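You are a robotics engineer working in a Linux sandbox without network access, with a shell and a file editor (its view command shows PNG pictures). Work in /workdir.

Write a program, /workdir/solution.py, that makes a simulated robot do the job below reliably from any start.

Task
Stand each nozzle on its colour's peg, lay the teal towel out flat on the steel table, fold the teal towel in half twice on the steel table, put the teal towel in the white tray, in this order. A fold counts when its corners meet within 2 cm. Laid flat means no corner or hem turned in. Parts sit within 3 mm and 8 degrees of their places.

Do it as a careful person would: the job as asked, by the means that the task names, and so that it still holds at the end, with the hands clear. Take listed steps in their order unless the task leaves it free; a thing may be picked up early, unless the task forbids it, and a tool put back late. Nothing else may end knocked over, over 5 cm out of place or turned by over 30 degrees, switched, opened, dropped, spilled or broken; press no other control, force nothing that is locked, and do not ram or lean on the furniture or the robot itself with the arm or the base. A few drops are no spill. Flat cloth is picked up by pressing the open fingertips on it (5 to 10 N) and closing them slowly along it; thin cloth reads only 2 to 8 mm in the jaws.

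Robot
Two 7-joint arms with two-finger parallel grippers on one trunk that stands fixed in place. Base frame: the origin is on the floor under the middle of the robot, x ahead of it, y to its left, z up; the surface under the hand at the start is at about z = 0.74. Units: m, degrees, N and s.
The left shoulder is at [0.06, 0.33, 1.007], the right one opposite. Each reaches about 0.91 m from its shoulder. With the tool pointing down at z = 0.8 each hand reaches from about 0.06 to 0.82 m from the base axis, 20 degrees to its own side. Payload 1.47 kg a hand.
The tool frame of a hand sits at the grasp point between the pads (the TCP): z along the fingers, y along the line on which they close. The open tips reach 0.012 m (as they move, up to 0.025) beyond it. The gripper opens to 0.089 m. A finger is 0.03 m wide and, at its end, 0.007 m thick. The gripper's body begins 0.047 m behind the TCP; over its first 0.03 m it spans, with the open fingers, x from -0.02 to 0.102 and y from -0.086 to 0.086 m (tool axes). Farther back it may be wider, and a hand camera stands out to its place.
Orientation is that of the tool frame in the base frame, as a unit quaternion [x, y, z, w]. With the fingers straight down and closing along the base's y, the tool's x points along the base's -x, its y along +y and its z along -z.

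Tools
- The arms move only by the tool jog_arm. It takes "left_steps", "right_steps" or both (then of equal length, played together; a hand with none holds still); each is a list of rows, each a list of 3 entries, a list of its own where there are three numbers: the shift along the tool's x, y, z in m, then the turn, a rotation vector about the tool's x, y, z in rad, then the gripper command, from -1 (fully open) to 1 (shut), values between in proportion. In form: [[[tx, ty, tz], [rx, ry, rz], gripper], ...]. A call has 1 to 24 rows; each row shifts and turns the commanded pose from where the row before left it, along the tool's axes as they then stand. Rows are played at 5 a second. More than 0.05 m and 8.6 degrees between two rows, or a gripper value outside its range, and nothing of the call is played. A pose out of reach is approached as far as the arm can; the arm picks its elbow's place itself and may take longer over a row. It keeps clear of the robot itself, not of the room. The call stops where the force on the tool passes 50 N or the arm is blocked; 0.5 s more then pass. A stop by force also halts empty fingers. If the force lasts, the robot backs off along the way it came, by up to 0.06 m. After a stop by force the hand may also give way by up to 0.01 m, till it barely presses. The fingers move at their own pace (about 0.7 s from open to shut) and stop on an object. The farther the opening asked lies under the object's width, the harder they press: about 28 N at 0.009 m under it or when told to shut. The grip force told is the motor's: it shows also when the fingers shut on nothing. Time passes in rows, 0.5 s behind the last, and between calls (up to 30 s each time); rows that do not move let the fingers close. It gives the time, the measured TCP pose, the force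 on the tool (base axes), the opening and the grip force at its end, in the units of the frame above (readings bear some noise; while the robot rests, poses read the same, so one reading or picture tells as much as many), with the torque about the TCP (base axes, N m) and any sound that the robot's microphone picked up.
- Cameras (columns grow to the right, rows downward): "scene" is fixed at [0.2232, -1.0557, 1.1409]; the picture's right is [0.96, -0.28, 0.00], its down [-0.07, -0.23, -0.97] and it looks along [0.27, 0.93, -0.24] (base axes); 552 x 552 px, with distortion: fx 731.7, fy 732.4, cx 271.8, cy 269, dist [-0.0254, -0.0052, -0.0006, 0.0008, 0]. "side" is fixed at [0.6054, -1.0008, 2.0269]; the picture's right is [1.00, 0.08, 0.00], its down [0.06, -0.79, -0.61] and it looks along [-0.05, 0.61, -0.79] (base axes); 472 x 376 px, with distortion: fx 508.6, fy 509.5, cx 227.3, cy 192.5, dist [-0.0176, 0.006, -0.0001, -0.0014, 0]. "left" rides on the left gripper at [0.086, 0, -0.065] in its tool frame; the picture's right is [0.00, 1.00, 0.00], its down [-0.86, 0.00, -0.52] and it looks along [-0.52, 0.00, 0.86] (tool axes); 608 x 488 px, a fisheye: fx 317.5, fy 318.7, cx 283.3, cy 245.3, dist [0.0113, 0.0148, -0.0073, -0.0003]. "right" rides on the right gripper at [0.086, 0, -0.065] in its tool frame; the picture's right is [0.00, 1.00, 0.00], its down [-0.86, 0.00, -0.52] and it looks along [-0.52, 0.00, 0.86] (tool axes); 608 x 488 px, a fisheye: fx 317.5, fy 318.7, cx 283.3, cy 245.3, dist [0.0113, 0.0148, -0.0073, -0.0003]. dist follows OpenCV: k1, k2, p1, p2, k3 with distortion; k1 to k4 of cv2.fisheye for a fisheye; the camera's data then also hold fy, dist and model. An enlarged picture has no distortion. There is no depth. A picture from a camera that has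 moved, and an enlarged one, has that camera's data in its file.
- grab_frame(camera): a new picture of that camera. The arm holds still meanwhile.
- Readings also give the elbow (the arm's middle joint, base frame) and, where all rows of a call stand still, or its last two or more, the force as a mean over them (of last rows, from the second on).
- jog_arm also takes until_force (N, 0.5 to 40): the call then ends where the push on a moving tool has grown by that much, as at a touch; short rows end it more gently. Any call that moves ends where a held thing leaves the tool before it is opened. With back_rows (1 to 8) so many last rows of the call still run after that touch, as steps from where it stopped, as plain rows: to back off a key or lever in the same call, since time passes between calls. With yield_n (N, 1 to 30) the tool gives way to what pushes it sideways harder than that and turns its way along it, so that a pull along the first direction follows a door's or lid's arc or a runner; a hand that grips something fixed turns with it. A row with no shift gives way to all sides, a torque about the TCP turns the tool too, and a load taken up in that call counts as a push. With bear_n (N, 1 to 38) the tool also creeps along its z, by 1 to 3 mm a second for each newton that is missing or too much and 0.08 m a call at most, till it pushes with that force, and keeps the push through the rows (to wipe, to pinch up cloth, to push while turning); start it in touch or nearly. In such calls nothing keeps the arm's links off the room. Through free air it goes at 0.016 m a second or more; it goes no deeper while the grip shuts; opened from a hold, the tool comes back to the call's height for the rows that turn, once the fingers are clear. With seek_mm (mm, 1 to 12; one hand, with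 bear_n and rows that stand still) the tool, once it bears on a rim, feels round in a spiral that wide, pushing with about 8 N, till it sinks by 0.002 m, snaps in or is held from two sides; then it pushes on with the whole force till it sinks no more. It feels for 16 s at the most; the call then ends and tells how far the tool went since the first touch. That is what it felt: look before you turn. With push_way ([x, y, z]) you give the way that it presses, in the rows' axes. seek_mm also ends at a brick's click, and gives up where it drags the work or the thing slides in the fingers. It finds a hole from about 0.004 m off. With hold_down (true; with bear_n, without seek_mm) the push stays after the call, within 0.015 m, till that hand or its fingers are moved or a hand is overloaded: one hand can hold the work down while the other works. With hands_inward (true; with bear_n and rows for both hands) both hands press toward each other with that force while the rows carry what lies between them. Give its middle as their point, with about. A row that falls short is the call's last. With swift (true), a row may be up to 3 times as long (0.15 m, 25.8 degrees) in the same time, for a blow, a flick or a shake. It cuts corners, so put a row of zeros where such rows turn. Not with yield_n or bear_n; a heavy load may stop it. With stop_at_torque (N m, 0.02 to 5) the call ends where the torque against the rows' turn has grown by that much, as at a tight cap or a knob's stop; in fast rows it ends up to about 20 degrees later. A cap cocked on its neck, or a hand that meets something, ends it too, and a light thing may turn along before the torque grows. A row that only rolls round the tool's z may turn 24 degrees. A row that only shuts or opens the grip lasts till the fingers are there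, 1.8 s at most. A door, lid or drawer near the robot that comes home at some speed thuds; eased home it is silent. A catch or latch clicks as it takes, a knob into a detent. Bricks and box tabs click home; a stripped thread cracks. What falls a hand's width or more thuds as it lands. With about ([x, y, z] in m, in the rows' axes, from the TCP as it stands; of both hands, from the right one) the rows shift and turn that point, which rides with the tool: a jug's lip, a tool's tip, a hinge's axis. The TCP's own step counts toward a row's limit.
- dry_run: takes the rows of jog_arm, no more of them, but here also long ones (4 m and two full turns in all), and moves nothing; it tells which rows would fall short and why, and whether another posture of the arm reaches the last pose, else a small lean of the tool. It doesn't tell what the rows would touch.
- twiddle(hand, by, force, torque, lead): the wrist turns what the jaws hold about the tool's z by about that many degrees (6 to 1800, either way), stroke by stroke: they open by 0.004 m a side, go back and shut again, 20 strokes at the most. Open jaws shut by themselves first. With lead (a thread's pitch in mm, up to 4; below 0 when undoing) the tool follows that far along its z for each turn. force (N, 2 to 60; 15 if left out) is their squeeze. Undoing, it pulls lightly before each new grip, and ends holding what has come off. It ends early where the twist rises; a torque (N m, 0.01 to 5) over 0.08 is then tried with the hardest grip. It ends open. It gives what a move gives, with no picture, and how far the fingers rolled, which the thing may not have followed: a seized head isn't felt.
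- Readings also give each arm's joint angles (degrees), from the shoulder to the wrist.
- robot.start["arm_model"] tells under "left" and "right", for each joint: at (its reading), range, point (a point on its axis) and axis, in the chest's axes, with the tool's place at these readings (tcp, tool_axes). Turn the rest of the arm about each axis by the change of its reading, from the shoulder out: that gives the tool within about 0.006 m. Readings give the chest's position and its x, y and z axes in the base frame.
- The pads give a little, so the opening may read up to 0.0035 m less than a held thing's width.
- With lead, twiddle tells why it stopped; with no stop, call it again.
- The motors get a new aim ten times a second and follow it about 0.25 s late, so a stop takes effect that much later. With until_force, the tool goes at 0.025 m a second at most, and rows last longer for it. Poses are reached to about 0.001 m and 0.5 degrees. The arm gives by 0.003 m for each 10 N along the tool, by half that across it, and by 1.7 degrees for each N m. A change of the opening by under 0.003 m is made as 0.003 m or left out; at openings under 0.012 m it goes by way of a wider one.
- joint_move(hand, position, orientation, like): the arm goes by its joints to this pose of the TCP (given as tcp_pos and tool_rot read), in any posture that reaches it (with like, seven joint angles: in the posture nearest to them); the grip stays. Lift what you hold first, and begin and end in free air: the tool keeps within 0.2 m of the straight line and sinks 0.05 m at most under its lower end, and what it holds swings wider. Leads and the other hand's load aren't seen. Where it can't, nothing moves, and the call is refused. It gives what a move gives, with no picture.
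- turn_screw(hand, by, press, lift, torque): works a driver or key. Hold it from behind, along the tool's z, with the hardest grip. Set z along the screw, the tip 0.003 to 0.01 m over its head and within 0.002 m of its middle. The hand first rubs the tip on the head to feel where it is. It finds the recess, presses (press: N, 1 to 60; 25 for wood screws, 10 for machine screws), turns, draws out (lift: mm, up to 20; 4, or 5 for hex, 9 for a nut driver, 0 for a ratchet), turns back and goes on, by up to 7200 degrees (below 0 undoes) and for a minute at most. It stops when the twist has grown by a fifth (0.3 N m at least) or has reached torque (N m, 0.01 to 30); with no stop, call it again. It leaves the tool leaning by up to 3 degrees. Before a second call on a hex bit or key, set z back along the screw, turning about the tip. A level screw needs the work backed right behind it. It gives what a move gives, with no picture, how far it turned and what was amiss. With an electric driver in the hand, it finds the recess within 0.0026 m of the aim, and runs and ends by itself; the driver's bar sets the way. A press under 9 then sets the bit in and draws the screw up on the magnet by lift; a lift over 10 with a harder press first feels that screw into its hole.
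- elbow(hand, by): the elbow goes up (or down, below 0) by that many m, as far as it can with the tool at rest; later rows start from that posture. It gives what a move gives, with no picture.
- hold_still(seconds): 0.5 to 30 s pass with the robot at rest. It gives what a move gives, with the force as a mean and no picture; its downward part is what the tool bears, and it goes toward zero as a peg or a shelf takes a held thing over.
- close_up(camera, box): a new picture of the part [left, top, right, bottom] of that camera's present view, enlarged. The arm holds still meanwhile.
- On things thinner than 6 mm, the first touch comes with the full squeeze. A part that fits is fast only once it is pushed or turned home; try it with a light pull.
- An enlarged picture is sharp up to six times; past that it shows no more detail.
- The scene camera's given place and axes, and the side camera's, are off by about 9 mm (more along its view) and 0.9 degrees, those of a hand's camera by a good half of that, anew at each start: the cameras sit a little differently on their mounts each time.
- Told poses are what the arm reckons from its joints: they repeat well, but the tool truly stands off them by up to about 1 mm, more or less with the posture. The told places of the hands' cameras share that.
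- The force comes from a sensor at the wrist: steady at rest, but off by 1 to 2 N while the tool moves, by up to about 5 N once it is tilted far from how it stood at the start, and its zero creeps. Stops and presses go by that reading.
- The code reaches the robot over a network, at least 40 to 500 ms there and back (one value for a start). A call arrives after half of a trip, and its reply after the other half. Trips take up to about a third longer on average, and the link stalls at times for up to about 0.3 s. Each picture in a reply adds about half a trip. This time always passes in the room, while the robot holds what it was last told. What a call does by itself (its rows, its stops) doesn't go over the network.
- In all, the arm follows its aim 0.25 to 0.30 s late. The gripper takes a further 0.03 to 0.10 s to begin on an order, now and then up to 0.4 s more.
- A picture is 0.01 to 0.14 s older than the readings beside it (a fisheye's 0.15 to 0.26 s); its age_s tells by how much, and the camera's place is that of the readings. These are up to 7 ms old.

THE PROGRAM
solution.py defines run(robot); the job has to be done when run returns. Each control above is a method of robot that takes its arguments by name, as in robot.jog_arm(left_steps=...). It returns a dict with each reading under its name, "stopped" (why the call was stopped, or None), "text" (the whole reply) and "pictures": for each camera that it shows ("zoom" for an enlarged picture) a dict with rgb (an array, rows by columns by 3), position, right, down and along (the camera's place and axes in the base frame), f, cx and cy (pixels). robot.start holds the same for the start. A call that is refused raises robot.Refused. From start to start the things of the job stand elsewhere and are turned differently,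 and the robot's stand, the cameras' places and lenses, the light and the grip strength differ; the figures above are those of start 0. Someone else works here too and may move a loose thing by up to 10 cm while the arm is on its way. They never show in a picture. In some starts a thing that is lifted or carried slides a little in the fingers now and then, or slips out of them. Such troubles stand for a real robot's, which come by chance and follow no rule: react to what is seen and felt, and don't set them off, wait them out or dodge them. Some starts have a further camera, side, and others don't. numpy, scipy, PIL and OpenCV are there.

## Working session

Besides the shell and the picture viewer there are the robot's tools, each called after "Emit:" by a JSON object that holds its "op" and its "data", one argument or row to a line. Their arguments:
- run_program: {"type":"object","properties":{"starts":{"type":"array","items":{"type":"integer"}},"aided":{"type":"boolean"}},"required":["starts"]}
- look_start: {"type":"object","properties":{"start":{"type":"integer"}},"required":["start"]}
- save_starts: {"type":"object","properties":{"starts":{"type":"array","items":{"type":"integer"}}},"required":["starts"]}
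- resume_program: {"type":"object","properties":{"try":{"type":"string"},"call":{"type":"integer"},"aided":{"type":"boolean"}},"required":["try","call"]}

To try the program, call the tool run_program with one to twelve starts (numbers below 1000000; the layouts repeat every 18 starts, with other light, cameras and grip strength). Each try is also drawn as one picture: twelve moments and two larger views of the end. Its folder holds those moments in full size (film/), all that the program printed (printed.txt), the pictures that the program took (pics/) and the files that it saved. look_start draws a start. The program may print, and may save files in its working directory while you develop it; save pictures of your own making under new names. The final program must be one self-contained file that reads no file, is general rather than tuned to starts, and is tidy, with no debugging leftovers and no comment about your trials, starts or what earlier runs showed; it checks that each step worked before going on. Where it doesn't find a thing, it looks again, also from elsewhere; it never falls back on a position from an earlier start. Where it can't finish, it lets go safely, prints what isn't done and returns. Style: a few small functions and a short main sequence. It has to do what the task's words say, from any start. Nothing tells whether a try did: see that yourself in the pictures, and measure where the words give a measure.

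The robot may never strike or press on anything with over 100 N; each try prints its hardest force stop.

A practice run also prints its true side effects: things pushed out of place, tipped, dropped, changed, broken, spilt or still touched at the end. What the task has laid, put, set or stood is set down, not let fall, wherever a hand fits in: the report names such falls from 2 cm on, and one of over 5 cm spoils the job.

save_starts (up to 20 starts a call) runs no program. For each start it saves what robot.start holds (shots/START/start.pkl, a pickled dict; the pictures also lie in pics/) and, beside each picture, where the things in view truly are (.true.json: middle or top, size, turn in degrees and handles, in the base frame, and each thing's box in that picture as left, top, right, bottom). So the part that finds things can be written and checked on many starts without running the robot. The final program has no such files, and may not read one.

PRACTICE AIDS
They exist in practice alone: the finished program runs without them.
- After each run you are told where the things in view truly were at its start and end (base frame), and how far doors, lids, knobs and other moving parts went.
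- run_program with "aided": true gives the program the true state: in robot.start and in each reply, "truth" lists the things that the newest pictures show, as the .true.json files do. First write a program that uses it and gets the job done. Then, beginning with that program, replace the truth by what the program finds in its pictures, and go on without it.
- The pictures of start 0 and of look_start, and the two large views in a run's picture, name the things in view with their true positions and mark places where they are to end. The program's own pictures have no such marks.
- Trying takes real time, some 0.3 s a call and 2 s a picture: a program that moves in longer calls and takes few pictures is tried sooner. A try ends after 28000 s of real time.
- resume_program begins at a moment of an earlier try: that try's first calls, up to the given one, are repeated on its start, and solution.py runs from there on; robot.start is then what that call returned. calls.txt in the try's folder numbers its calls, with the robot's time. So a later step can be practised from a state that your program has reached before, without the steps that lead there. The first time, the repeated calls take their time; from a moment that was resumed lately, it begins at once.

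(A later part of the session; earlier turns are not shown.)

View /workdir/pics/v.png

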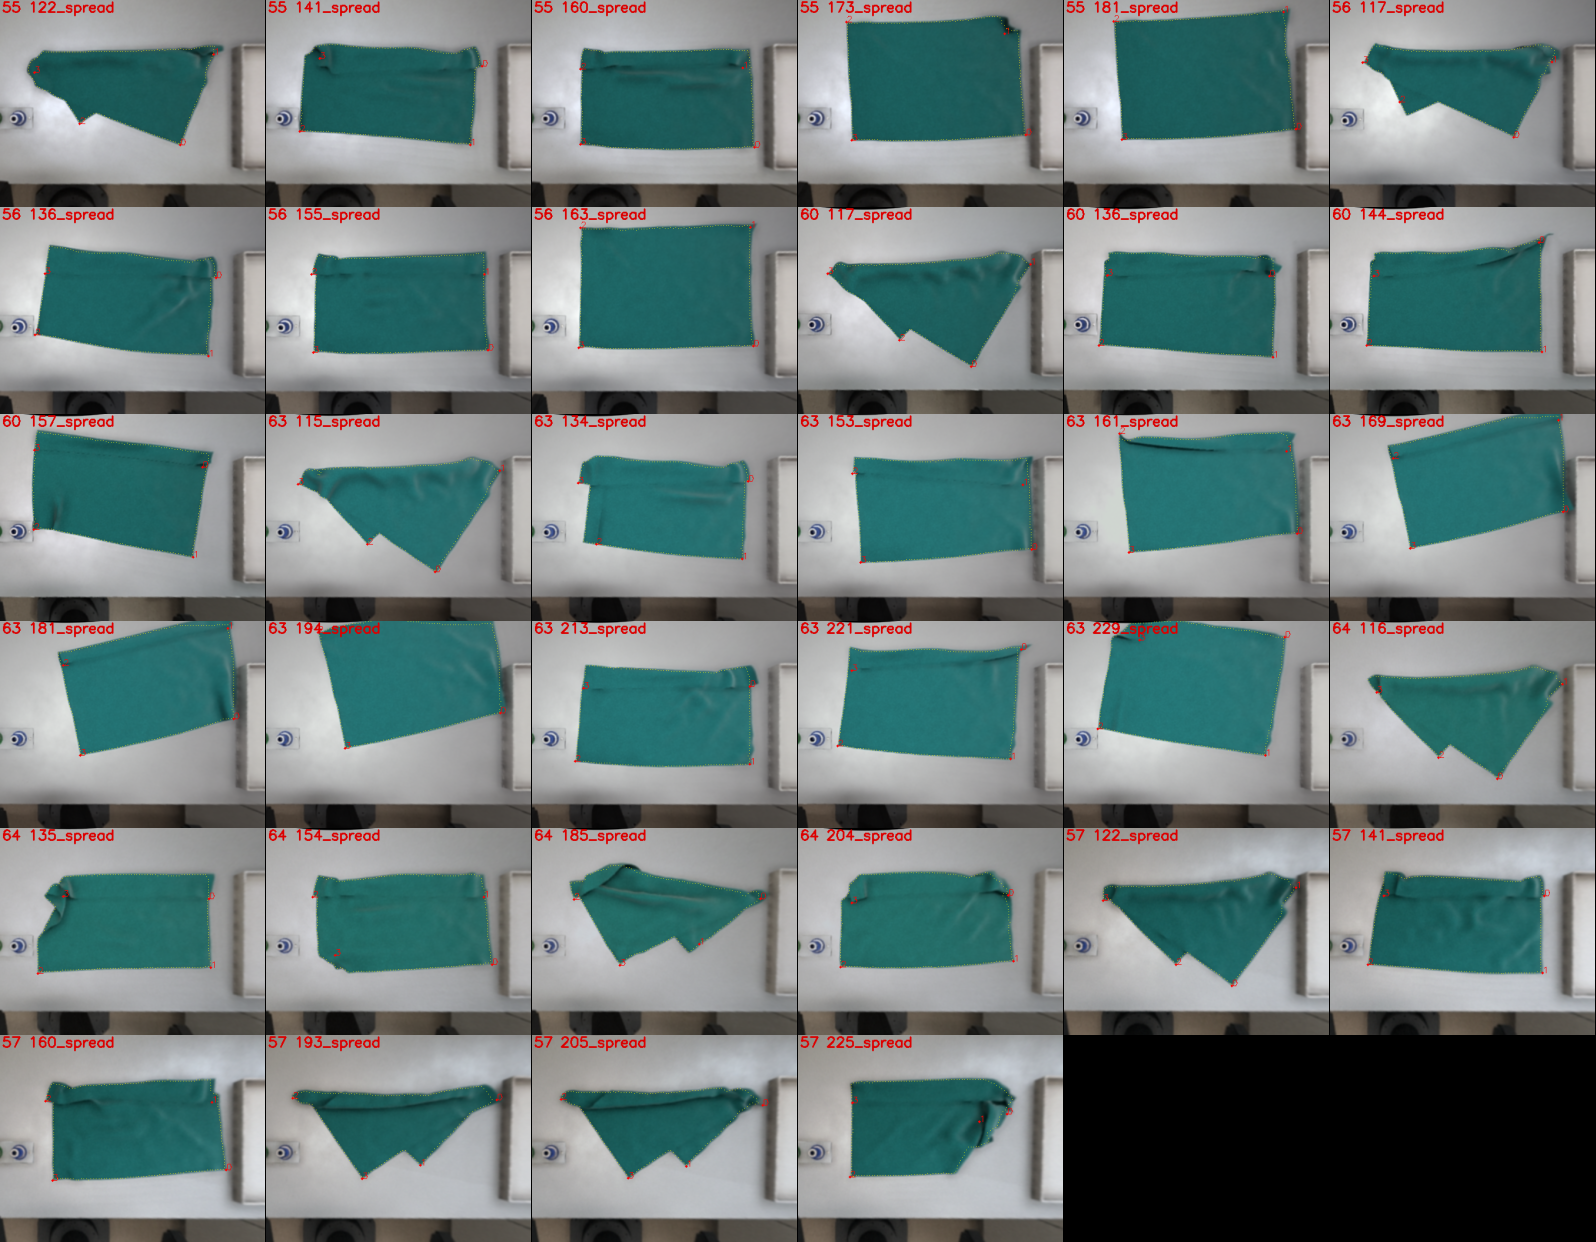

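```bash
cd /workdir/runs; grep -v -e bare -e "find yellow" -e "find green" -e "find blue" 025_start54/log.txt | sed 's/name:[a-z]* flow nozzle //; s/size:[^ ]* //; s/foot_top.*//' | cut -c1-150 | head -75; grep -n "STOP" 025_start54/trace.txt | sed -E 's/ w=[0-9]+//; s/ e\[[^]]*\]//g' | grep -v "changed by as much" | cut -c1-260
```

```text
[0 0s] VARIANT {offset:0.015 slack:0.03 in:0 inset:0.03 lays:0 shake:True seed:8}
[13 20s] calib 21 5 rms mm 0.1161 fix [0.8942,-3.1805,-1.965,2.0767,0.8315,3.3358,-1.3744,5.2516,4.1859,3.5147,-0.1331,-0.9369] pegs [0.5908,0.3347,0.
[15 22s]    find red [[[0.5066,0.2223],0.0007]] [0.508,0.223,0.762]
[20 31s]   grip [0.688,0.1132,0.782,180.0,-0.0,0.0,0.012] 0.0216 [0.5,0.3,-0.1]
[24 38s]   seat [0.5909,0.2816,0.7918] -0.0002 [0.6,0.2,0.0] 0.0216
[28 43s]    find red [[[0.5074,0.2225],0.0007]] [0.508,0.223,0.762]
[33 51s]   grip [0.5008,0.32,0.782,180.0,-0.0,0.0,0.012] 0.0216 [0.2,-0.2,-0.2]
[39 59s]    find red [[[0.5071,0.2221],0.0008]] [0.508,0.223,0.762]
[41 62s]    find red [[[0.5077,0.2222],0.0004]] [0.508,0.223,0.762]
[44 68s]   grip [0.5077,0.2222,0.782,180.0,-0.0,0.0,0.012] 0.0213 [0.1,-0.4,-0.3]
[49 73s]    find red [[[0.5107,0.1645],0.0013]] [0.509,0.167,0.752]
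[54 83s]   grip [0.4985,0.1305,0.782,240.0,-0.0,-0.0,0.012] 0.0216 [0.1,0.0,0.0]
[58 90s]   seat [0.5905,0.1743,0.7916] -0.0004 [0.1,-0.5,0.2] 0.0216
[62 94s]    find red [[[0.4931,0.1656],0.0012]] [0.491,0.167,0.752]
[67 102s]   grip [0.5408,0.2857,0.782,180.0,-0.0,0.0,0.012] 0.0213 [0.2,-0.3,1.9]
[72 108s]    find red [[[0.493,0.1654],0.0012]] [0.491,0.167,0.752]
[74 110s]    find red [[[0.4941,0.1648],0.0017]] [0.491,0.167,0.752]
[76 113s]    find red [[[0.4936,0.1665],0.0017]] [0.491,0.167,0.752]
[76 113s]   above [0.4926,0.1642] [20.8526,24.6127] 6.0252 {centre:[0.491,0.167,0.752] yaw:-8. tilt:97 
[77 116s]   stand up [0.4933,0.1572] 96.0252 0.0142
[80 122s]   grip [0.4933,0.1572,0.768,96.0252,-0.0,0.0,0.012] 0.0219 [0.1,-0.1,-0.3]
[82 128s]   tuck 0.4822 0.4487 [8.9,7.6,-3.0,133.5,0.7,38.7,95.5] [43.0,10.0,-37.0,133.0,9.0,39.0,89.0]
[89 139s]   grip [0.5005,0.2915,0.7711,270.0,0.0,-32.0,0.012] 0.0213 [-0.1,-0.9,-0.8]
[95 148s]   tuck 0.4862 0.4517 [65.1,32.2,-38.2,113.1,-30.1,72.8,134.2] [92.0,61.0,-72.0,114.0,5.0,66.0,107.0]
[98 152s]    find red [[[0.5004,0.2736],0.0006]] [0.501,0.274,0.762]
[98 152s]   tuck 0.5133 0.4442 [132.4,12.8,-125.3,126.1,11.4,50.1,0.9] [120.0,18.0,-115.0,126.0,20.0,52.0,-5.0]
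[103 158s]   above [0.5145,0.3328] [20.9174,24.6457] 30.5693 {centre:[0.513,0.333,0.752] yaw:4. tilt:97 
[104 162s]   stand up [0.518,0.3268] 120.5693 0.0144
[107 167s]   grip [0.518,0.3268,0.768,120.5693,-0.0,0.0,0.012] 0.0273 [-0.3,-0.3,0.0]
[115 182s]   grip [0.5005,0.2575,0.7684,270.0,0.0,56.0,0.012] 0.0213 [0.2,0.3,0.2]
[121 190s]   tuck 0.512 0.4427 [52.2,19.3,-64.0,127.7,55.2,65.9,44.3] [56.0,24.0,-70.0,127.0,59.0,70.0,42.0]
[124 194s]    find red [[[0.5158,0.2526],0.0026]] [0.518,0.253,0.766]
[124 194s]   tuck 0.4843 0.475 [72.6,-9.5,-68.3,131.1,6.3,44.9,37.8] [24.0,-4.0,-21.0,131.0,17.0,46.0,30.0]
[127 199s]    find red [[[0.514,0.2574],0.0015]] [0.518,0.253,0.766]
[129 202s]    find red [[[0.5166,0.2556],0.0027]] [0.518,0.253,0.766]
[129 202s]   above [0.5176,0.2523] [24.0019,30.432] 61.2319 {centre:[0.518,0.253,0.766] yaw:-119. tilt:33 
[130 205s]   stand up [0.5237,0.249] 151.2319 -0.0022
[133 210s]   grip [0.5237,0.249,0.768,151.2319,-0.0,0.0,0.012] 0.0281 [-0.2,0.2,-0.3]
[141 223s]   grip [0.5005,0.2575,0.7684,270.0,0.0,56.0,0.012] 0.0216 [0.5,0.1,0.7]
[149 235s]    find red [[[0.5507,0.1552],0.0018]] [0.549,0.153,0.752]
[153 241s]   above [0.5015,0.2883] [20.6551,24.4188] 0.7769 {centre:[0.5,0.288,0.752] yaw:157. tilt:97 
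[154 244s]   stand up [0.5016,0.2813] 90.7769 0.0141
[157 249s]   grip [0.5016,0.2813,0.768,90.7769,-0.0,0.0,0.012] 0.0267 [0.0,-0.8,-0.3]
[165 264s]   grip [0.5005,0.2575,0.7684,270.0,0.0,56.0,0.012] 0.0213 [0.1,0.2,0.3]
[173 276s]    find red [[[0.5505,0.1545],0.0018]] [0.549,0.153,0.752]
[175 278s]    find red [[[0.5524,0.1541],0.0016]] [0.549,0.153,0.752]
[177 281s]    find red [[[0.5514,0.1545],0.0014]] [0.549,0.153,0.752]
[177 281s]   above [0.5505,0.1527] [20.8592,24.7738] 3.3817 {centre:[0.549,0.153,0.752] yaw:-172. tilt:97 
[178 285s]   stand up [0.5509,0.1457] 93.3817 -0.0065
[182 289s]    find red [[[0.5501,0.1549],0.0019]] [0.549,0.153,0.752]
[187 297s]   grip [0.4988,0.2766,0.782,180.0,-0.0,0.0,0.012] 0.0213 [-0.2,-0.1,0.0]
[191 304s]   seat [0.5896,0.2273,0.7917] -0.0003 [-1.3,0.2,-0.1] 0.0213
[195 308s]    find red [[[0.5508,0.1549],0.0018]] [0.549,0.153,0.752]
[197 311s]    find red [[[0.5525,0.1537],0.0017]] [0.549,0.153,0.752]
[199 313s]    find red [[[0.5517,0.1542],0.0017]] [0.549,0.153,0.752]
[199 313s]   above [0.5507,0.1527] [20.7709,24.773] 1.7151 {centre:[0.549,0.153,0.752] yaw:-172. tilt:97 
[200 317s]   stand up [0.5509,0.1457] 91.7151 -0.0061
[204 322s]    find red [[[0.5503,0.1548],0.002]] [0.549,0.153,0.752]
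[206 325s]    find red [[[0.5528,0.154],0.0017]] [0.549,0.153,0.752]
[208 328s]    find red [[[0.5519,0.1543],0.0016]] [0.549,0.153,0.752]
[208 328s]   above [0.5507,0.1527] [20.73,24.9121] 1.9315 {centre:[0.549,0.153,0.752] yaw:-172. tilt:97 
[209 331s]   stand up [0.551,0.1457] 91.9315 -0.0063
[213 336s]    find red [[[0.5502,0.1546],0.002]] [0.549,0.153,0.752]
[215 338s]    find red [[[0.5522,0.1535],0.0016]] [0.549,0.153,0.752]
[217 341s]    find red [[[0.5514,0.1543],0.0018]] [0.549,0.153,0.752]
[217 341s]   above [0.5504,0.1528] [20.6029,24.9757] 2.2092 {centre:[0.549,0.153,0.752] yaw:-172. tilt:97 
[218 344s]   stand up [0.5507,0.1458] 92.2092 -0.0063
[222 348s]    find red [[[0.5505,0.1545],0.002]] [0.549,0.153,0.752]
35:35 jog_arm t=54.0 {left_steps:3} l:[0.5893,0.2274,0.84] F[0.2,-0.1,0.0] g0.0116/0.1 q[12.3,21.9,-1.4,110.2,0.7,48.1,10.4] STOP stopped in row 3 (left hand): the held thing left the tool; the commanded pose is now the measured one | stopped in row 3 (left ha
45:45 jog_arm t=69.1 {left_steps:2} l:[0.5081,0.2215,0.841] F[0.3,-0.2,-0.6] g0.0119/0.1 q[13.3,8.8,0.3,128.8,-0.1,42.3,13.5] STOP stopped in row 2 (left hand): the held thing left the tool; the commanded pose is now the measured one | stopped in row 2 (left h
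68:68 jog_arm t=103.9 {left_steps:2} l:[0.5406,0.2859,0.8398] F[0.0,-0.3,-0.2] g0.0116/0.1 q[3.8,12.6,1.4,123.8,-0.1,43.8,5.1] STOP stopped in row 2 (left hand): the held thing left the tool; the commanded pose is now the measured one | stopped in row 2 (left 
123:123 jog_arm t=193.5 {left_steps:6 swift:True} l:[0.5177,0.267,0.9245] F[-0.2,-0.3,-0.5] g0.0807/0.1 q[72.6,-9.5,-68.3,131.1,6.3,44.9,37.8] STOP stopped in row 5 (left hand): the arm was blocked (forearm on something outside); the commanded pose is now the 
136:136 jog_arm t=216.3 {left_steps:2} l:[0.502,0.283,0.7989] F[-0.6,0.5,1.9] g0.0149/5.9 q[38.6,13.9,-32.1,133.3,12.3,35.7,87.1] STOP stopped in row 2 (left hand): the force on the tool passed its limit at 50 N (the readings are from after the stop); the comm
```

```bash
cd /workdir/runs; grep -v -e bare -e "find yellow" -e "find green" -e "find red" 025_start62/log.txt | sed 's/name:[a-z]* flow nozzle //; s/size:[^ ]* //; s/foot_top.*//' | cut -c1-150 | head -32; grep "STOP" 025_start62/trace.txt | sed -E 's/ w=[0-9]+//' | grep -v "changed by as much" | cut -c1-300 | head -4
```

```text
[0 0s] VARIANT {offset:0.015 slack:0.03 in:0 inset:0.03 lays:0 shake:True seed:4}
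[1 1s]   tuck 0.5154 0.4522 [41.8,-23.5,-31.2,121.9,-12.2,78.7,-125.3] [-9.0,-20.0,11.0,122.0,4.0,77.0,-140.0]
[14 19s] calib 23 7 rms mm 0.2517 fix [-1.2615,-2.7641,-6.3837,-13.9152,-6.4455,-4.1188,1.1543,-0.4081,2.0292,2.5076,-0.0012,7.2087] pegs [0.4907,0.38
[16 21s]    find blue [[[0.4178,0.4541],0.0004]] [0.417,0.454,0.762]
[21 28s]   grip [0.389,0.3596,0.782,180.0,-0.0,0.0,0.012] 0.0216 [0.2,0.2,0.2]
[25 34s]   seat [0.4913,0.3861,0.7918] -0.0002 [-0.1,-0.1,0.4] 0.0216
[29 37s]    find blue [[[0.4176,0.4542],0.0002]] [0.417,0.454,0.762]
[34 44s]   grip [0.468,0.1621,0.782,165.0,-0.0,0.0,0.012] 0.0216 [0.0,0.2,0.1]
[38 50s]   seat [0.4898,0.3309,0.7915] -0.0005 [-0.5,-0.1,0.9] 0.0216
[42 54s]    find blue [[[0.4178,0.454],0.0003]] [0.417,0.454,0.762]
[44 57s]    find blue [[[0.4183,0.4525],0.0002]] [0.417,0.454,0.762]
[47 62s]   grip [0.4183,0.4525,0.782,75.0,2.0706,7.7274,0.012] 0.0213 [-0.1,-0.2,0.7]
[53 69s]    find blue [[[0.4245,0.5277],0.0022]] [0.422,0.531,0.752]
[58 76s]   grip [0.4681,0.4836,0.782,105.0,-4.1411,15.4548,0.012] 0.0216 [-0.2,0.0,0.4]
[62 83s]   seat [0.4899,0.2766,0.7922] 0.0002 [-0.3,0.1,0.6] 0.0216
[66 86s]    find blue [[[0.4247,0.5273],0.0021]] [0.422,0.531,0.752]
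[68 89s]    find blue [[[0.424,0.5238],0.0016]] [0.422,0.531,0.752]
[70 92s]    find blue [[[0.4237,0.5301],0.0018]] [0.422,0.531,0.752]
[70 92s]   above [0.4237,0.5305] [20.9861,24.3968] 75.6179 {centre:[0.422,0.531,0.752] yaw:87. tilt:94 
[71 94s]   stand up [0.4305,0.5287] 165.6179 -0.0846
[75 97s]    find blue [[[0.4238,0.5279],0.0022]] [0.422,0.531,0.752]
[77 99s]    find blue [[[0.4239,0.5229],0.0016]] [0.422,0.531,0.752]
[79 102s]    find blue [[[0.4234,0.5301],0.0015]] [0.422,0.531,0.752]
[79 102s]   above [0.4238,0.5308] [20.8439,24.5993] 76.4649 {centre:[0.422,0.531,0.752] yaw:87. tilt:94 
[80 104s]   stand up [0.4306,0.5291] 166.4649 -0.084
[84 108s]    find blue [[[0.4243,0.5265],0.0024]] [0.422,0.531,0.752]
[86 110s]    find blue [[[0.4238,0.523],0.0016]] [0.422,0.531,0.752]
[88 113s]    find blue [[[0.4232,0.5292],0.0014]] [0.422,0.531,0.752]
[88 113s]   above [0.4238,0.5305] [20.8888,24.5802] 76.4323 {centre:[0.422,0.531,0.752] yaw:87. tilt:94 
[89 115s]   stand up [0.4306,0.5289] 166.4323 -0.0838
[93 118s]    find blue [[[0.4246,0.5274],0.002]] [0.422,0.531,0.752]
[95 121s]    find blue [[[0.4237,0.523],0.0017]] [0.422,0.531,0.752]
49 jog_arm t=64.2 {left_steps:6} l:[0.4735,0.279,0.8402] F[-0.2,0.0,0.5] g0.012/0.0 e[0.118,0.3209,1.2991] q[-2.0,1.3,12.0,138.9,-13.2,39.7,-84.9] STOP stopped in row 5 (left hand): the held thing left the tool; the commanded pose is now the measured one | stopped in row 5 (left hand): the held thin
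67 jog_arm t=89.0 {left_steps:6 swift:True} l:[0.424,0.5238,0.8435] F[-0.6,-0.5,0.6] g0.0459/0.0 e[0.1029,0.344,1.301] q[-14.9,-1.4,-2.7,144.9,-51.5,39.0,-64.6] STOP stopped in row 6 (left hand): the force on the tool passed its limit at 50 N (the readings are from after the stop); the commanded pos
71 jog_arm t=93.7 {left_steps:5 swift:True} l:[0.4226,0.4477,0.8492] F[-0.1,-1.4,0.9] g0.0459/0.1 e[0.076,0.3361,1.3042] q[-16.2,-6.9,-1.0,146.5,-3.6,38.7,55.0] STOP stopped in row 3 (left hand): the force on the tool passed its limit at 50 N (the readings are from after the stop); the commanded pos
80 jog_arm t=104.1 {left_steps:5 swift:True} l:[0.4213,0.4462,0.8477] F[-0.8,-1.7,1.0] g0.0459/0.0 e[0.076,0.3409,1.304] q[-7.8,-6.6,-9.5,146.2,-3.9,39.5,55.7] STOP stopped in row 3 (left hand): the force on the tool passed its limit at 50 N (the readings are from after the stop); the commanded pose
```

```bash
cd /workdir && ls dev && wc -l dev/p*.py && cat dev/p0_head.py dev/p1_view.py dev/p2_rig.py
```

```text
base0.py
base1.py
build.py
cache.py
cam0.py
crop.py
dbg.py
e1.py
e10.py
e11.py
e12.py
e13.py
e14.py
e15.py
e16.py
e2.py
e3.py
e4.py
e5.py
e6.py
e7.py
e8.py
e9.py
fake.py
off.py
old
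old2
p0_head.py
p1_view.py
p2_rig.py
p3_survey.py
p4_nozzles.py
p5_see.py
p6_cloth.py
p7_spread.py
p8_fold.py
p9_main.py
r0.py
rs.py
sh2.py
sh3.py
show.py
sm.py
sol.py
t1.py
t10.py
t11.py
t12.py
t13.py
t2.py
t3.py
t4.py
t5.py
t6.py
t7.py
t8.py
t9.py
tr.py
view.py
x0.py
   57 dev/p0_head.py
   73 dev/p1_view.py
  188 dev/p2_rig.py
  106 dev/p3_survey.py
  202 dev/p4_nozzles.py
  131 dev/p5_see.py
  168 dev/p6_cloth.py
  195 dev/p7_spread.py
  100 dev/p8_fold.py
   37 dev/p9_main.py
 1257 total
"""Nozzles onto their pegs, then the towel: spread, folded twice and put in the tray.

Lengths are in m and angles in degrees, in the robot's base frame.
"""
import itertools
import time
from collections import namedtuple

import cv2
import numpy as np
from scipy import ndimage
from scipy.optimize import least_squares
from scipy.spatial.transform import Rotation

HANDS = ("left", "right")
SIDE = {"left": 1, "right": -1}
SHOULDER = {hand: np.array([0.06, 0.33 * SIDE[hand], 1.007]) for hand in HANDS}
TABLE = 0.74                    # height of the table top
OPEN = 0.089                    # widest opening of a gripper
TIPS = 0.025                    # nearly shut fingertips reach this far beyond the TCP
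WALL_GAP = 0.015                # at least this much lies between the table's left edge and the wall
OTHER = {"left": "right", "right": "left"}
HOME = {hand: np.array([0.46, 0.26 * SIDE[hand], 1.02, 180 * SIDE[hand], 0, 0, OPEN]) for hand in HANDS}

HUES = {"red": (2, 14), "yellow": (42, 12), "green": (127, 25), "blue": (225, 18), "teal": (179, 24)}
COLOURS = ("red", "yellow", "green", "blue")
DISC_Z, DISC_RADIUS, PEG_HEIGHT = TABLE + 0.010, 0.017, 0.030
BODY_RADIUS, BODY_LENGTH, BODY_MIDDLE = 0.011, 0.025, 0.0215    # a nozzle's coloured part
LENGTH, WIDTH = 0.385, 0.27     # the towel
TRAY = np.array([0.266, 0.236])  # the middle line of the tray's rim
RIM_Z = TABLE + 0.024


class Unfinished(Exception):
    """A step cannot be completed."""


def unit(vector):
    return np.asarray(vector, float) / (np.linalg.norm(vector, axis=-1, keepdims=True) + 1e-12)


def heading(degrees):
    return np.stack([np.cos(np.radians(degrees)), np.sin(np.radians(degrees))], -1)


def bearing(vector):
    return np.degrees(np.arctan2(vector[..., 1], vector[..., 0]))


def wrapped(degrees, period=360):
    return (degrees + period / 2) % period - period / 2


def distance(a, b):
    return np.linalg.norm(np.asarray(a) - b, axis=-1)


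# ---------------------------------------------------------------- pictures

class View:
    """A hand camera's picture; `fix` (shift, turn, in the camera's axes) corrects its told pose."""

    def __init__(self, picture, fix):
        self.picture = picture
        told = np.array([picture["right"], picture["down"], picture["along"]])
        self.axes = Rotation.from_rotvec(fix[3:]).as_matrix() @ told
        self.origin = picture["position"] + fix[:3] @ told
        self.focal = np.array([picture["f"], picture.get("fy", picture["f"])])
        self.centre = np.array([picture["cx"], picture["cy"]])
        self.fisheye = picture["dist"] if picture.get("model") == "fisheye" else None
        self._balanced = None

    def bend(self, angle):
        if self.fisheye is None:
            return np.tan(angle)
        return angle * np.polyval([*self.fisheye[::-1], 1], angle ** 2)

    def project(self, points):
        local = (np.asarray(points) - self.origin) @ self.axes.T
        angle = np.arctan2(np.linalg.norm(local[..., :2], axis=-1, keepdims=True), local[..., 2:])
        return unit(local[..., :2]) * self.bend(np.minimum(angle, 1.45)) * self.focal + self.centre

    def rays(self, pixels):
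        flat = (np.asarray(pixels, float) - self.centre) / self.focal
        angles = np.linspace(0, 1.45, 1500)
        angle = np.interp(np.linalg.norm(flat, axis=-1, keepdims=True), self.bend(angles), angles)
        return np.concatenate([unit(flat) * np.sin(angle), np.cos(angle)], -1) @ self.axes

    def on_plane(self, pixels, z):
        rays = self.rays(pixels)
        return (self.origin + rays * (z - self.origin[2]) / np.minimum(rays[..., 2:], -0.01))[..., :2]

    def sample(self, image, points, z):
        """What `image` shows at these (x, y) places on the level z."""
        pixels = self.project(np.concatenate([points, np.full_like(points[..., :1], z)], -1)).astype(np.float32)
        return cv2.remap(image, pixels[..., 0], pixels[..., 1], cv2.INTER_LINEAR)

    @property
    def balanced(self):
        """The picture with the grey of the room scaled to (1, 1, 1)."""
        if self._balanced is None:
            image = cv2.GaussianBlur(self.picture["rgb"].astype(np.float32), (0, 0), 0.7)
            pixels = image.reshape(-1, 3)[::7]
            value = pixels.max(1)
            grey = (value > np.percentile(value, 60)) & (pixels.min(1) > 0.7 * value)
            self._balanced = image / (np.median(pixels[grey], 0) if grey.any() else value.mean()).astype(np.float32)
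        return self._balanced

    def mask(self, colour):
        hue, saturation, value = cv2.split(cv2.cvtColor(self.balanced, cv2.COLOR_RGB2HSV))
        middle, spread = HUES[colour]
        near = np.abs((hue - middle + 180) % 360 - 180) < spread
        vivid = saturation > (0.42 if colour in ("red", "yellow") else 0.28)
        return (near & vivid & (saturation * value > 0.07)).astype(np.uint8)

    def blobs(self, colour, z, least, without=()):
        """Patches of a colour as (place on the level z, outline in pixels), leaving out some convex solids."""
        found, mask = [], self.mask(colour)
        for solid in without:
            cv2.fillConvexPoly(mask, cv2.convexHull(self.project(solid).round().astype(np.int32)), 0)
        for outline in cv2.findContours(mask, cv2.RETR_EXTERNAL, cv2.CHAIN_APPROX_NONE)[0]:
            if cv2.contourArea(outline) < 12:
                continue
            pixels = outline[:, 0].astype(float)
            moments = cv2.moments(cv2.convexHull((self.on_plane(pixels, z) * 1000).astype(np.float32)))
            if least < moments["m00"] * 1e-6 < 3e-3:
                found.append((np.array([moments["m10"], moments["m01"]]) / moments["m00"] / 1000, pixels))
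        return found


# ---------------------------------------------------------------- arms

def attitude(yaw, lean):
    """Fingers down, turned by `yaw` (0: camera toward the robot), the tips swung by `lean` (x, y)."""
    return (Rotation.from_rotvec([lean[1], -lean[0], 0], degrees=True)
            * Rotation.from_euler("z", yaw, degrees=True) * Rotation.from_quat([0, 1, 0, 0]))


def reaches(hand, point, lean):
    """Whether the arm reaches a point, with its fingers leaning so, and has some bend to spare."""
    cos, sin = heading(np.hypot(*lean))
    along, offset = np.r_[sin * unit(lean), -cos], point - SHOULDER[hand]
    return np.hypot(offset @ along - 0.25, np.linalg.norm(np.cross(offset, along)) - 0.076) < 0.625


def reaching_lean(hand, point):
    """The least outward lean of the fingers with which the arm reaches a point."""
    leans = np.arange(46)[:, None] * unit(point[:2] - SHOULDER[hand][:2])
    return next((lean for lean in leans if reaches(hand, point, lean)), leans[-1])


class Arm:
    """An arm's kinematics, to foresee what it reaches and where its elbow goes."""

    def __init__(self, model, chest):
        self.at, self.range = np.array(model["at"]), np.array(model["range"])
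        self.axes, self.points = np.array(model["axis"]), np.array(model["point"]) + chest
        self.tcp, self.tool = np.array(model["tcp"]) + chest, np.array(model["tool_axes"]).T

    def chain(self, joints):
        """The joints' points and axes, the TCP and the tool's axes at these joint angles."""
        turns = Rotation.from_rotvec(self.axes * (joints - self.at)[:, None], degrees=True).as_matrix()
        turn, shift, points, axes = np.eye(3), np.zeros(3), [], []
        for point, axis, own in zip(self.points, self.axes, turns):
            points.append(turn @ point + shift)
            axes.append(turn @ axis)
            shift, turn = shift + turn @ (point - own @ point), turn @ own
        return np.array(points), np.array(axes), turn @ self.tcp + shift, turn @ self.tool

    def settle(self, joints, pose, swivel=0.0):
        """The least change of the joints that reaches a pose, after `swivel` degrees of self-motion."""
        goal = attitude(pose[3], pose[4:6]).as_matrix()
        for step in range(3):
            points, axes, tcp, tool = self.chain(joints)
            jacobian = np.c_[np.cross(axes, tcp - points), axes].T
            error = np.r_[pose[:3] - tcp, Rotation.from_matrix(goal @ tool.T).as_rotvec()]
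            joints = joints + np.degrees(np.linalg.lstsq(jacobian, error, rcond=1e-3)[0])
            if swivel and not step:
                free = np.linalg.svd(jacobian)[2][-1]
                joints = joints + swivel * free * np.sign(free[0] - free[2])
        return joints

    def sweep(self, joints, track):
        """How far to the left the elbow's housing gets along a track; inf if a joint nears its limit."""
        widest = -np.inf
        for pose in track:
            joints = self.settle(joints, pose)
            points, axes = self.chain(joints)[:2]
            widest = max(widest, points[3, 1] + 0.13 * max(axes[3, 1], 0.45))
            if np.any(np.abs(joints - self.range.mean(1)) > np.ptp(self.range, axis=1) / 2 - 2):
                return np.inf
        return widest


class Rig:
    """Both arms, driven by absolute poses [x, y, z, yaw, lean x, lean y, opening]."""

    def __init__(self, robot):
        self.robot = robot
        self.reading = dict(robot.start)
        self.fix = {hand: np.zeros(6) for hand in HANDS}
        self.left_arm = Arm(robot.start["arm_model"]["left"], robot.start["chest position"])
        self.wall = 0.49                    # until it is seen: as near as leaves room for the arm
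        self.aim = {}
        for hand in HANDS:
            yaw = SIDE[hand] * (self.reading[hand + "_joint angles"][6] + 170)
            gap = 0 if self.reading[hand + "_grasp_force"] > 5 else self.width(hand)
            self.aim[hand] = np.array([0, 0, 0, yaw, 0, 0, gap])
            self.sync(hand)

    def call(self, control, **arguments):
        reply = getattr(self.robot, control)(**arguments)
        self.reading.update(reply)
        return reply

    def place(self, hand):
        return np.array(self.reading[hand + "_tcp_pos"])

    def force(self, hand):
        return np.array(self.reading[hand + "_wrist_force"])

    def width(self, hand):
        return self.reading[hand + "_grip_width"]

    def look(self, hand):
        time.sleep(0.35)                    # a picture is older than its readings: let the arm come to rest
        return View(self.call("grab_frame", camera=hand)["pictures"][hand], self.fix[hand])

    def sync(self, hand):
        """Take the measured pose as the commanded one."""
        measured = Rotation.from_quat(self.reading[hand + "_tool_rot"])
        along = measured.apply([0, 0, 1])
        lean = unit(along[:2]) * np.degrees(np.arctan2(np.hypot(*along[:2]), -along[2]))
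        last = self.aim[hand][3]
        yaw = last - (attitude(last, lean).inv() * measured).as_rotvec(degrees=True)[2]
        self.aim[hand] = np.r_[self.place(hand), yaw, lean, self.aim[hand][6]]

    def pose(self, hand, at=(), z=None, yaw=None, lean=None, gap=None):
        """The present pose with the given parts changed."""
        pose = self.aim[hand].copy()
        pose[:len(at)] = at
        for part, value in ((2, z), (3, yaw), (slice(4, 6), lean), (6, gap)):
            if value is not None:
                pose[part] = value
        return pose

    def reaching(self, hand, point, yaw=None, gap=None):
        return self.pose(hand, point, yaw=yaw, lean=reaching_lean(hand, point), gap=gap)

    def rows(self, hand, track):
        rows = []
        for a, b in zip([self.aim[hand], *track], track):
            back = attitude(a[3], a[4:6]).inv()
            rows.append([back.apply(b[:3] - a[:3]).round(6).tolist(),
                         (back * attitude(b[3], b[4:6])).as_rotvec().round(6).tolist(),
                         float(np.clip(1 - 2 * b[6] / OPEN, -1, 1))])
        return rows

    def tuck_elbow(self, track):
        """Swivel the left elbow beforehand if the track would swing it against the wall."""
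        here, now = self.aim["left"], np.array(self.reading["left_joint angles"])
        widest = self.left_arm.sweep(now, track)
        if widest < self.wall - 0.012 or distance(here[:3], np.array(track)[:, :3]).max() < 0.02:
            return
        options = [(widest, now)]
        for swivel in (-10, 10):
            joints = now
            for count in range(1, 8):
                joints = self.left_arm.settle(joints, here, swivel)
                widest = self.left_arm.sweep(joints, [here, *track])
                options.append((max(widest, self.wall - 0.05) + 0.0015 * count, joints))
                if widest < self.wall - 0.05:
                    break
        best = min(options, key=lambda option: option[0])[1]
        note("  tuck", options[0][0], min(o[0] for o in options), now, best.round())  #D
        if best is not now:
            try:
                self.call("joint_move", hand="left", position=here[:3].tolist(), like=best.tolist(),
                          orientation=attitude(here[3], here[4:6]).as_quat().tolist())
            except self.robot.Refused:
                return
            self.sync("left")

    def play(self, tracks, **options):
        """Play one pose a row; tells whether the hands went all the way."""
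        arrived = True
        for first in range(0, len(next(iter(tracks.values()))), 24):
            part = {hand: track[first:first + 24] for hand, track in tracks.items()}
            if "left" in part:
                self.tuck_elbow(part["left"])
            reply = self.call("jog_arm", **{hand + "_steps": self.rows(hand, part[hand]) for hand in part}, **options)
            for hand in part:
                self.aim[hand] = part[hand][-1].copy()
                astray = distance(self.aim[hand][:3], self.place(hand)) > (0.003 if "out of reach" in reply["text"] else 0.015)
                if astray and not reply["stopped"]: note("  MISS", hand, self.aim[hand], self.place(hand))  #D
                if reply["stopped"] or "bear_n" in options or astray:
                    self.sync(hand)
                    arrived = False
            if reply["stopped"]:
                break
        return arrived

    def move(self, ways, step=0.045, **options):
        """Go straight from pose to pose; `ways` holds equally many poses for each hand that moves."""
        turn = 22 if options.get("swift") else 8
        tracks = {hand: [self.aim[hand]] for hand in ways}
        for poses in zip(*ways.values()):
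            changes = [pose - tracks[hand][-1] for hand, pose in zip(ways, poses)]
            count = max(max(np.linalg.norm(c[:3]) / step, (abs(c[3]) + np.hypot(*c[4:6])) / turn) for c in changes)
            count = max(1, int(np.ceil(count - 1e-6)))
            for hand, pose in zip(ways, poses):
                tracks[hand] += list(np.linspace(tracks[hand][-1], pose, count + 1)[1:])
        return self.play({hand: track[1:] for hand, track in tracks.items()}, **options)

    def go(self, hand, at=(), z=None, yaw=None, lean=None, gap=None, **options):
        return self.move({hand: [self.pose(hand, at, z, yaw, lean, gap)]}, **options)
```

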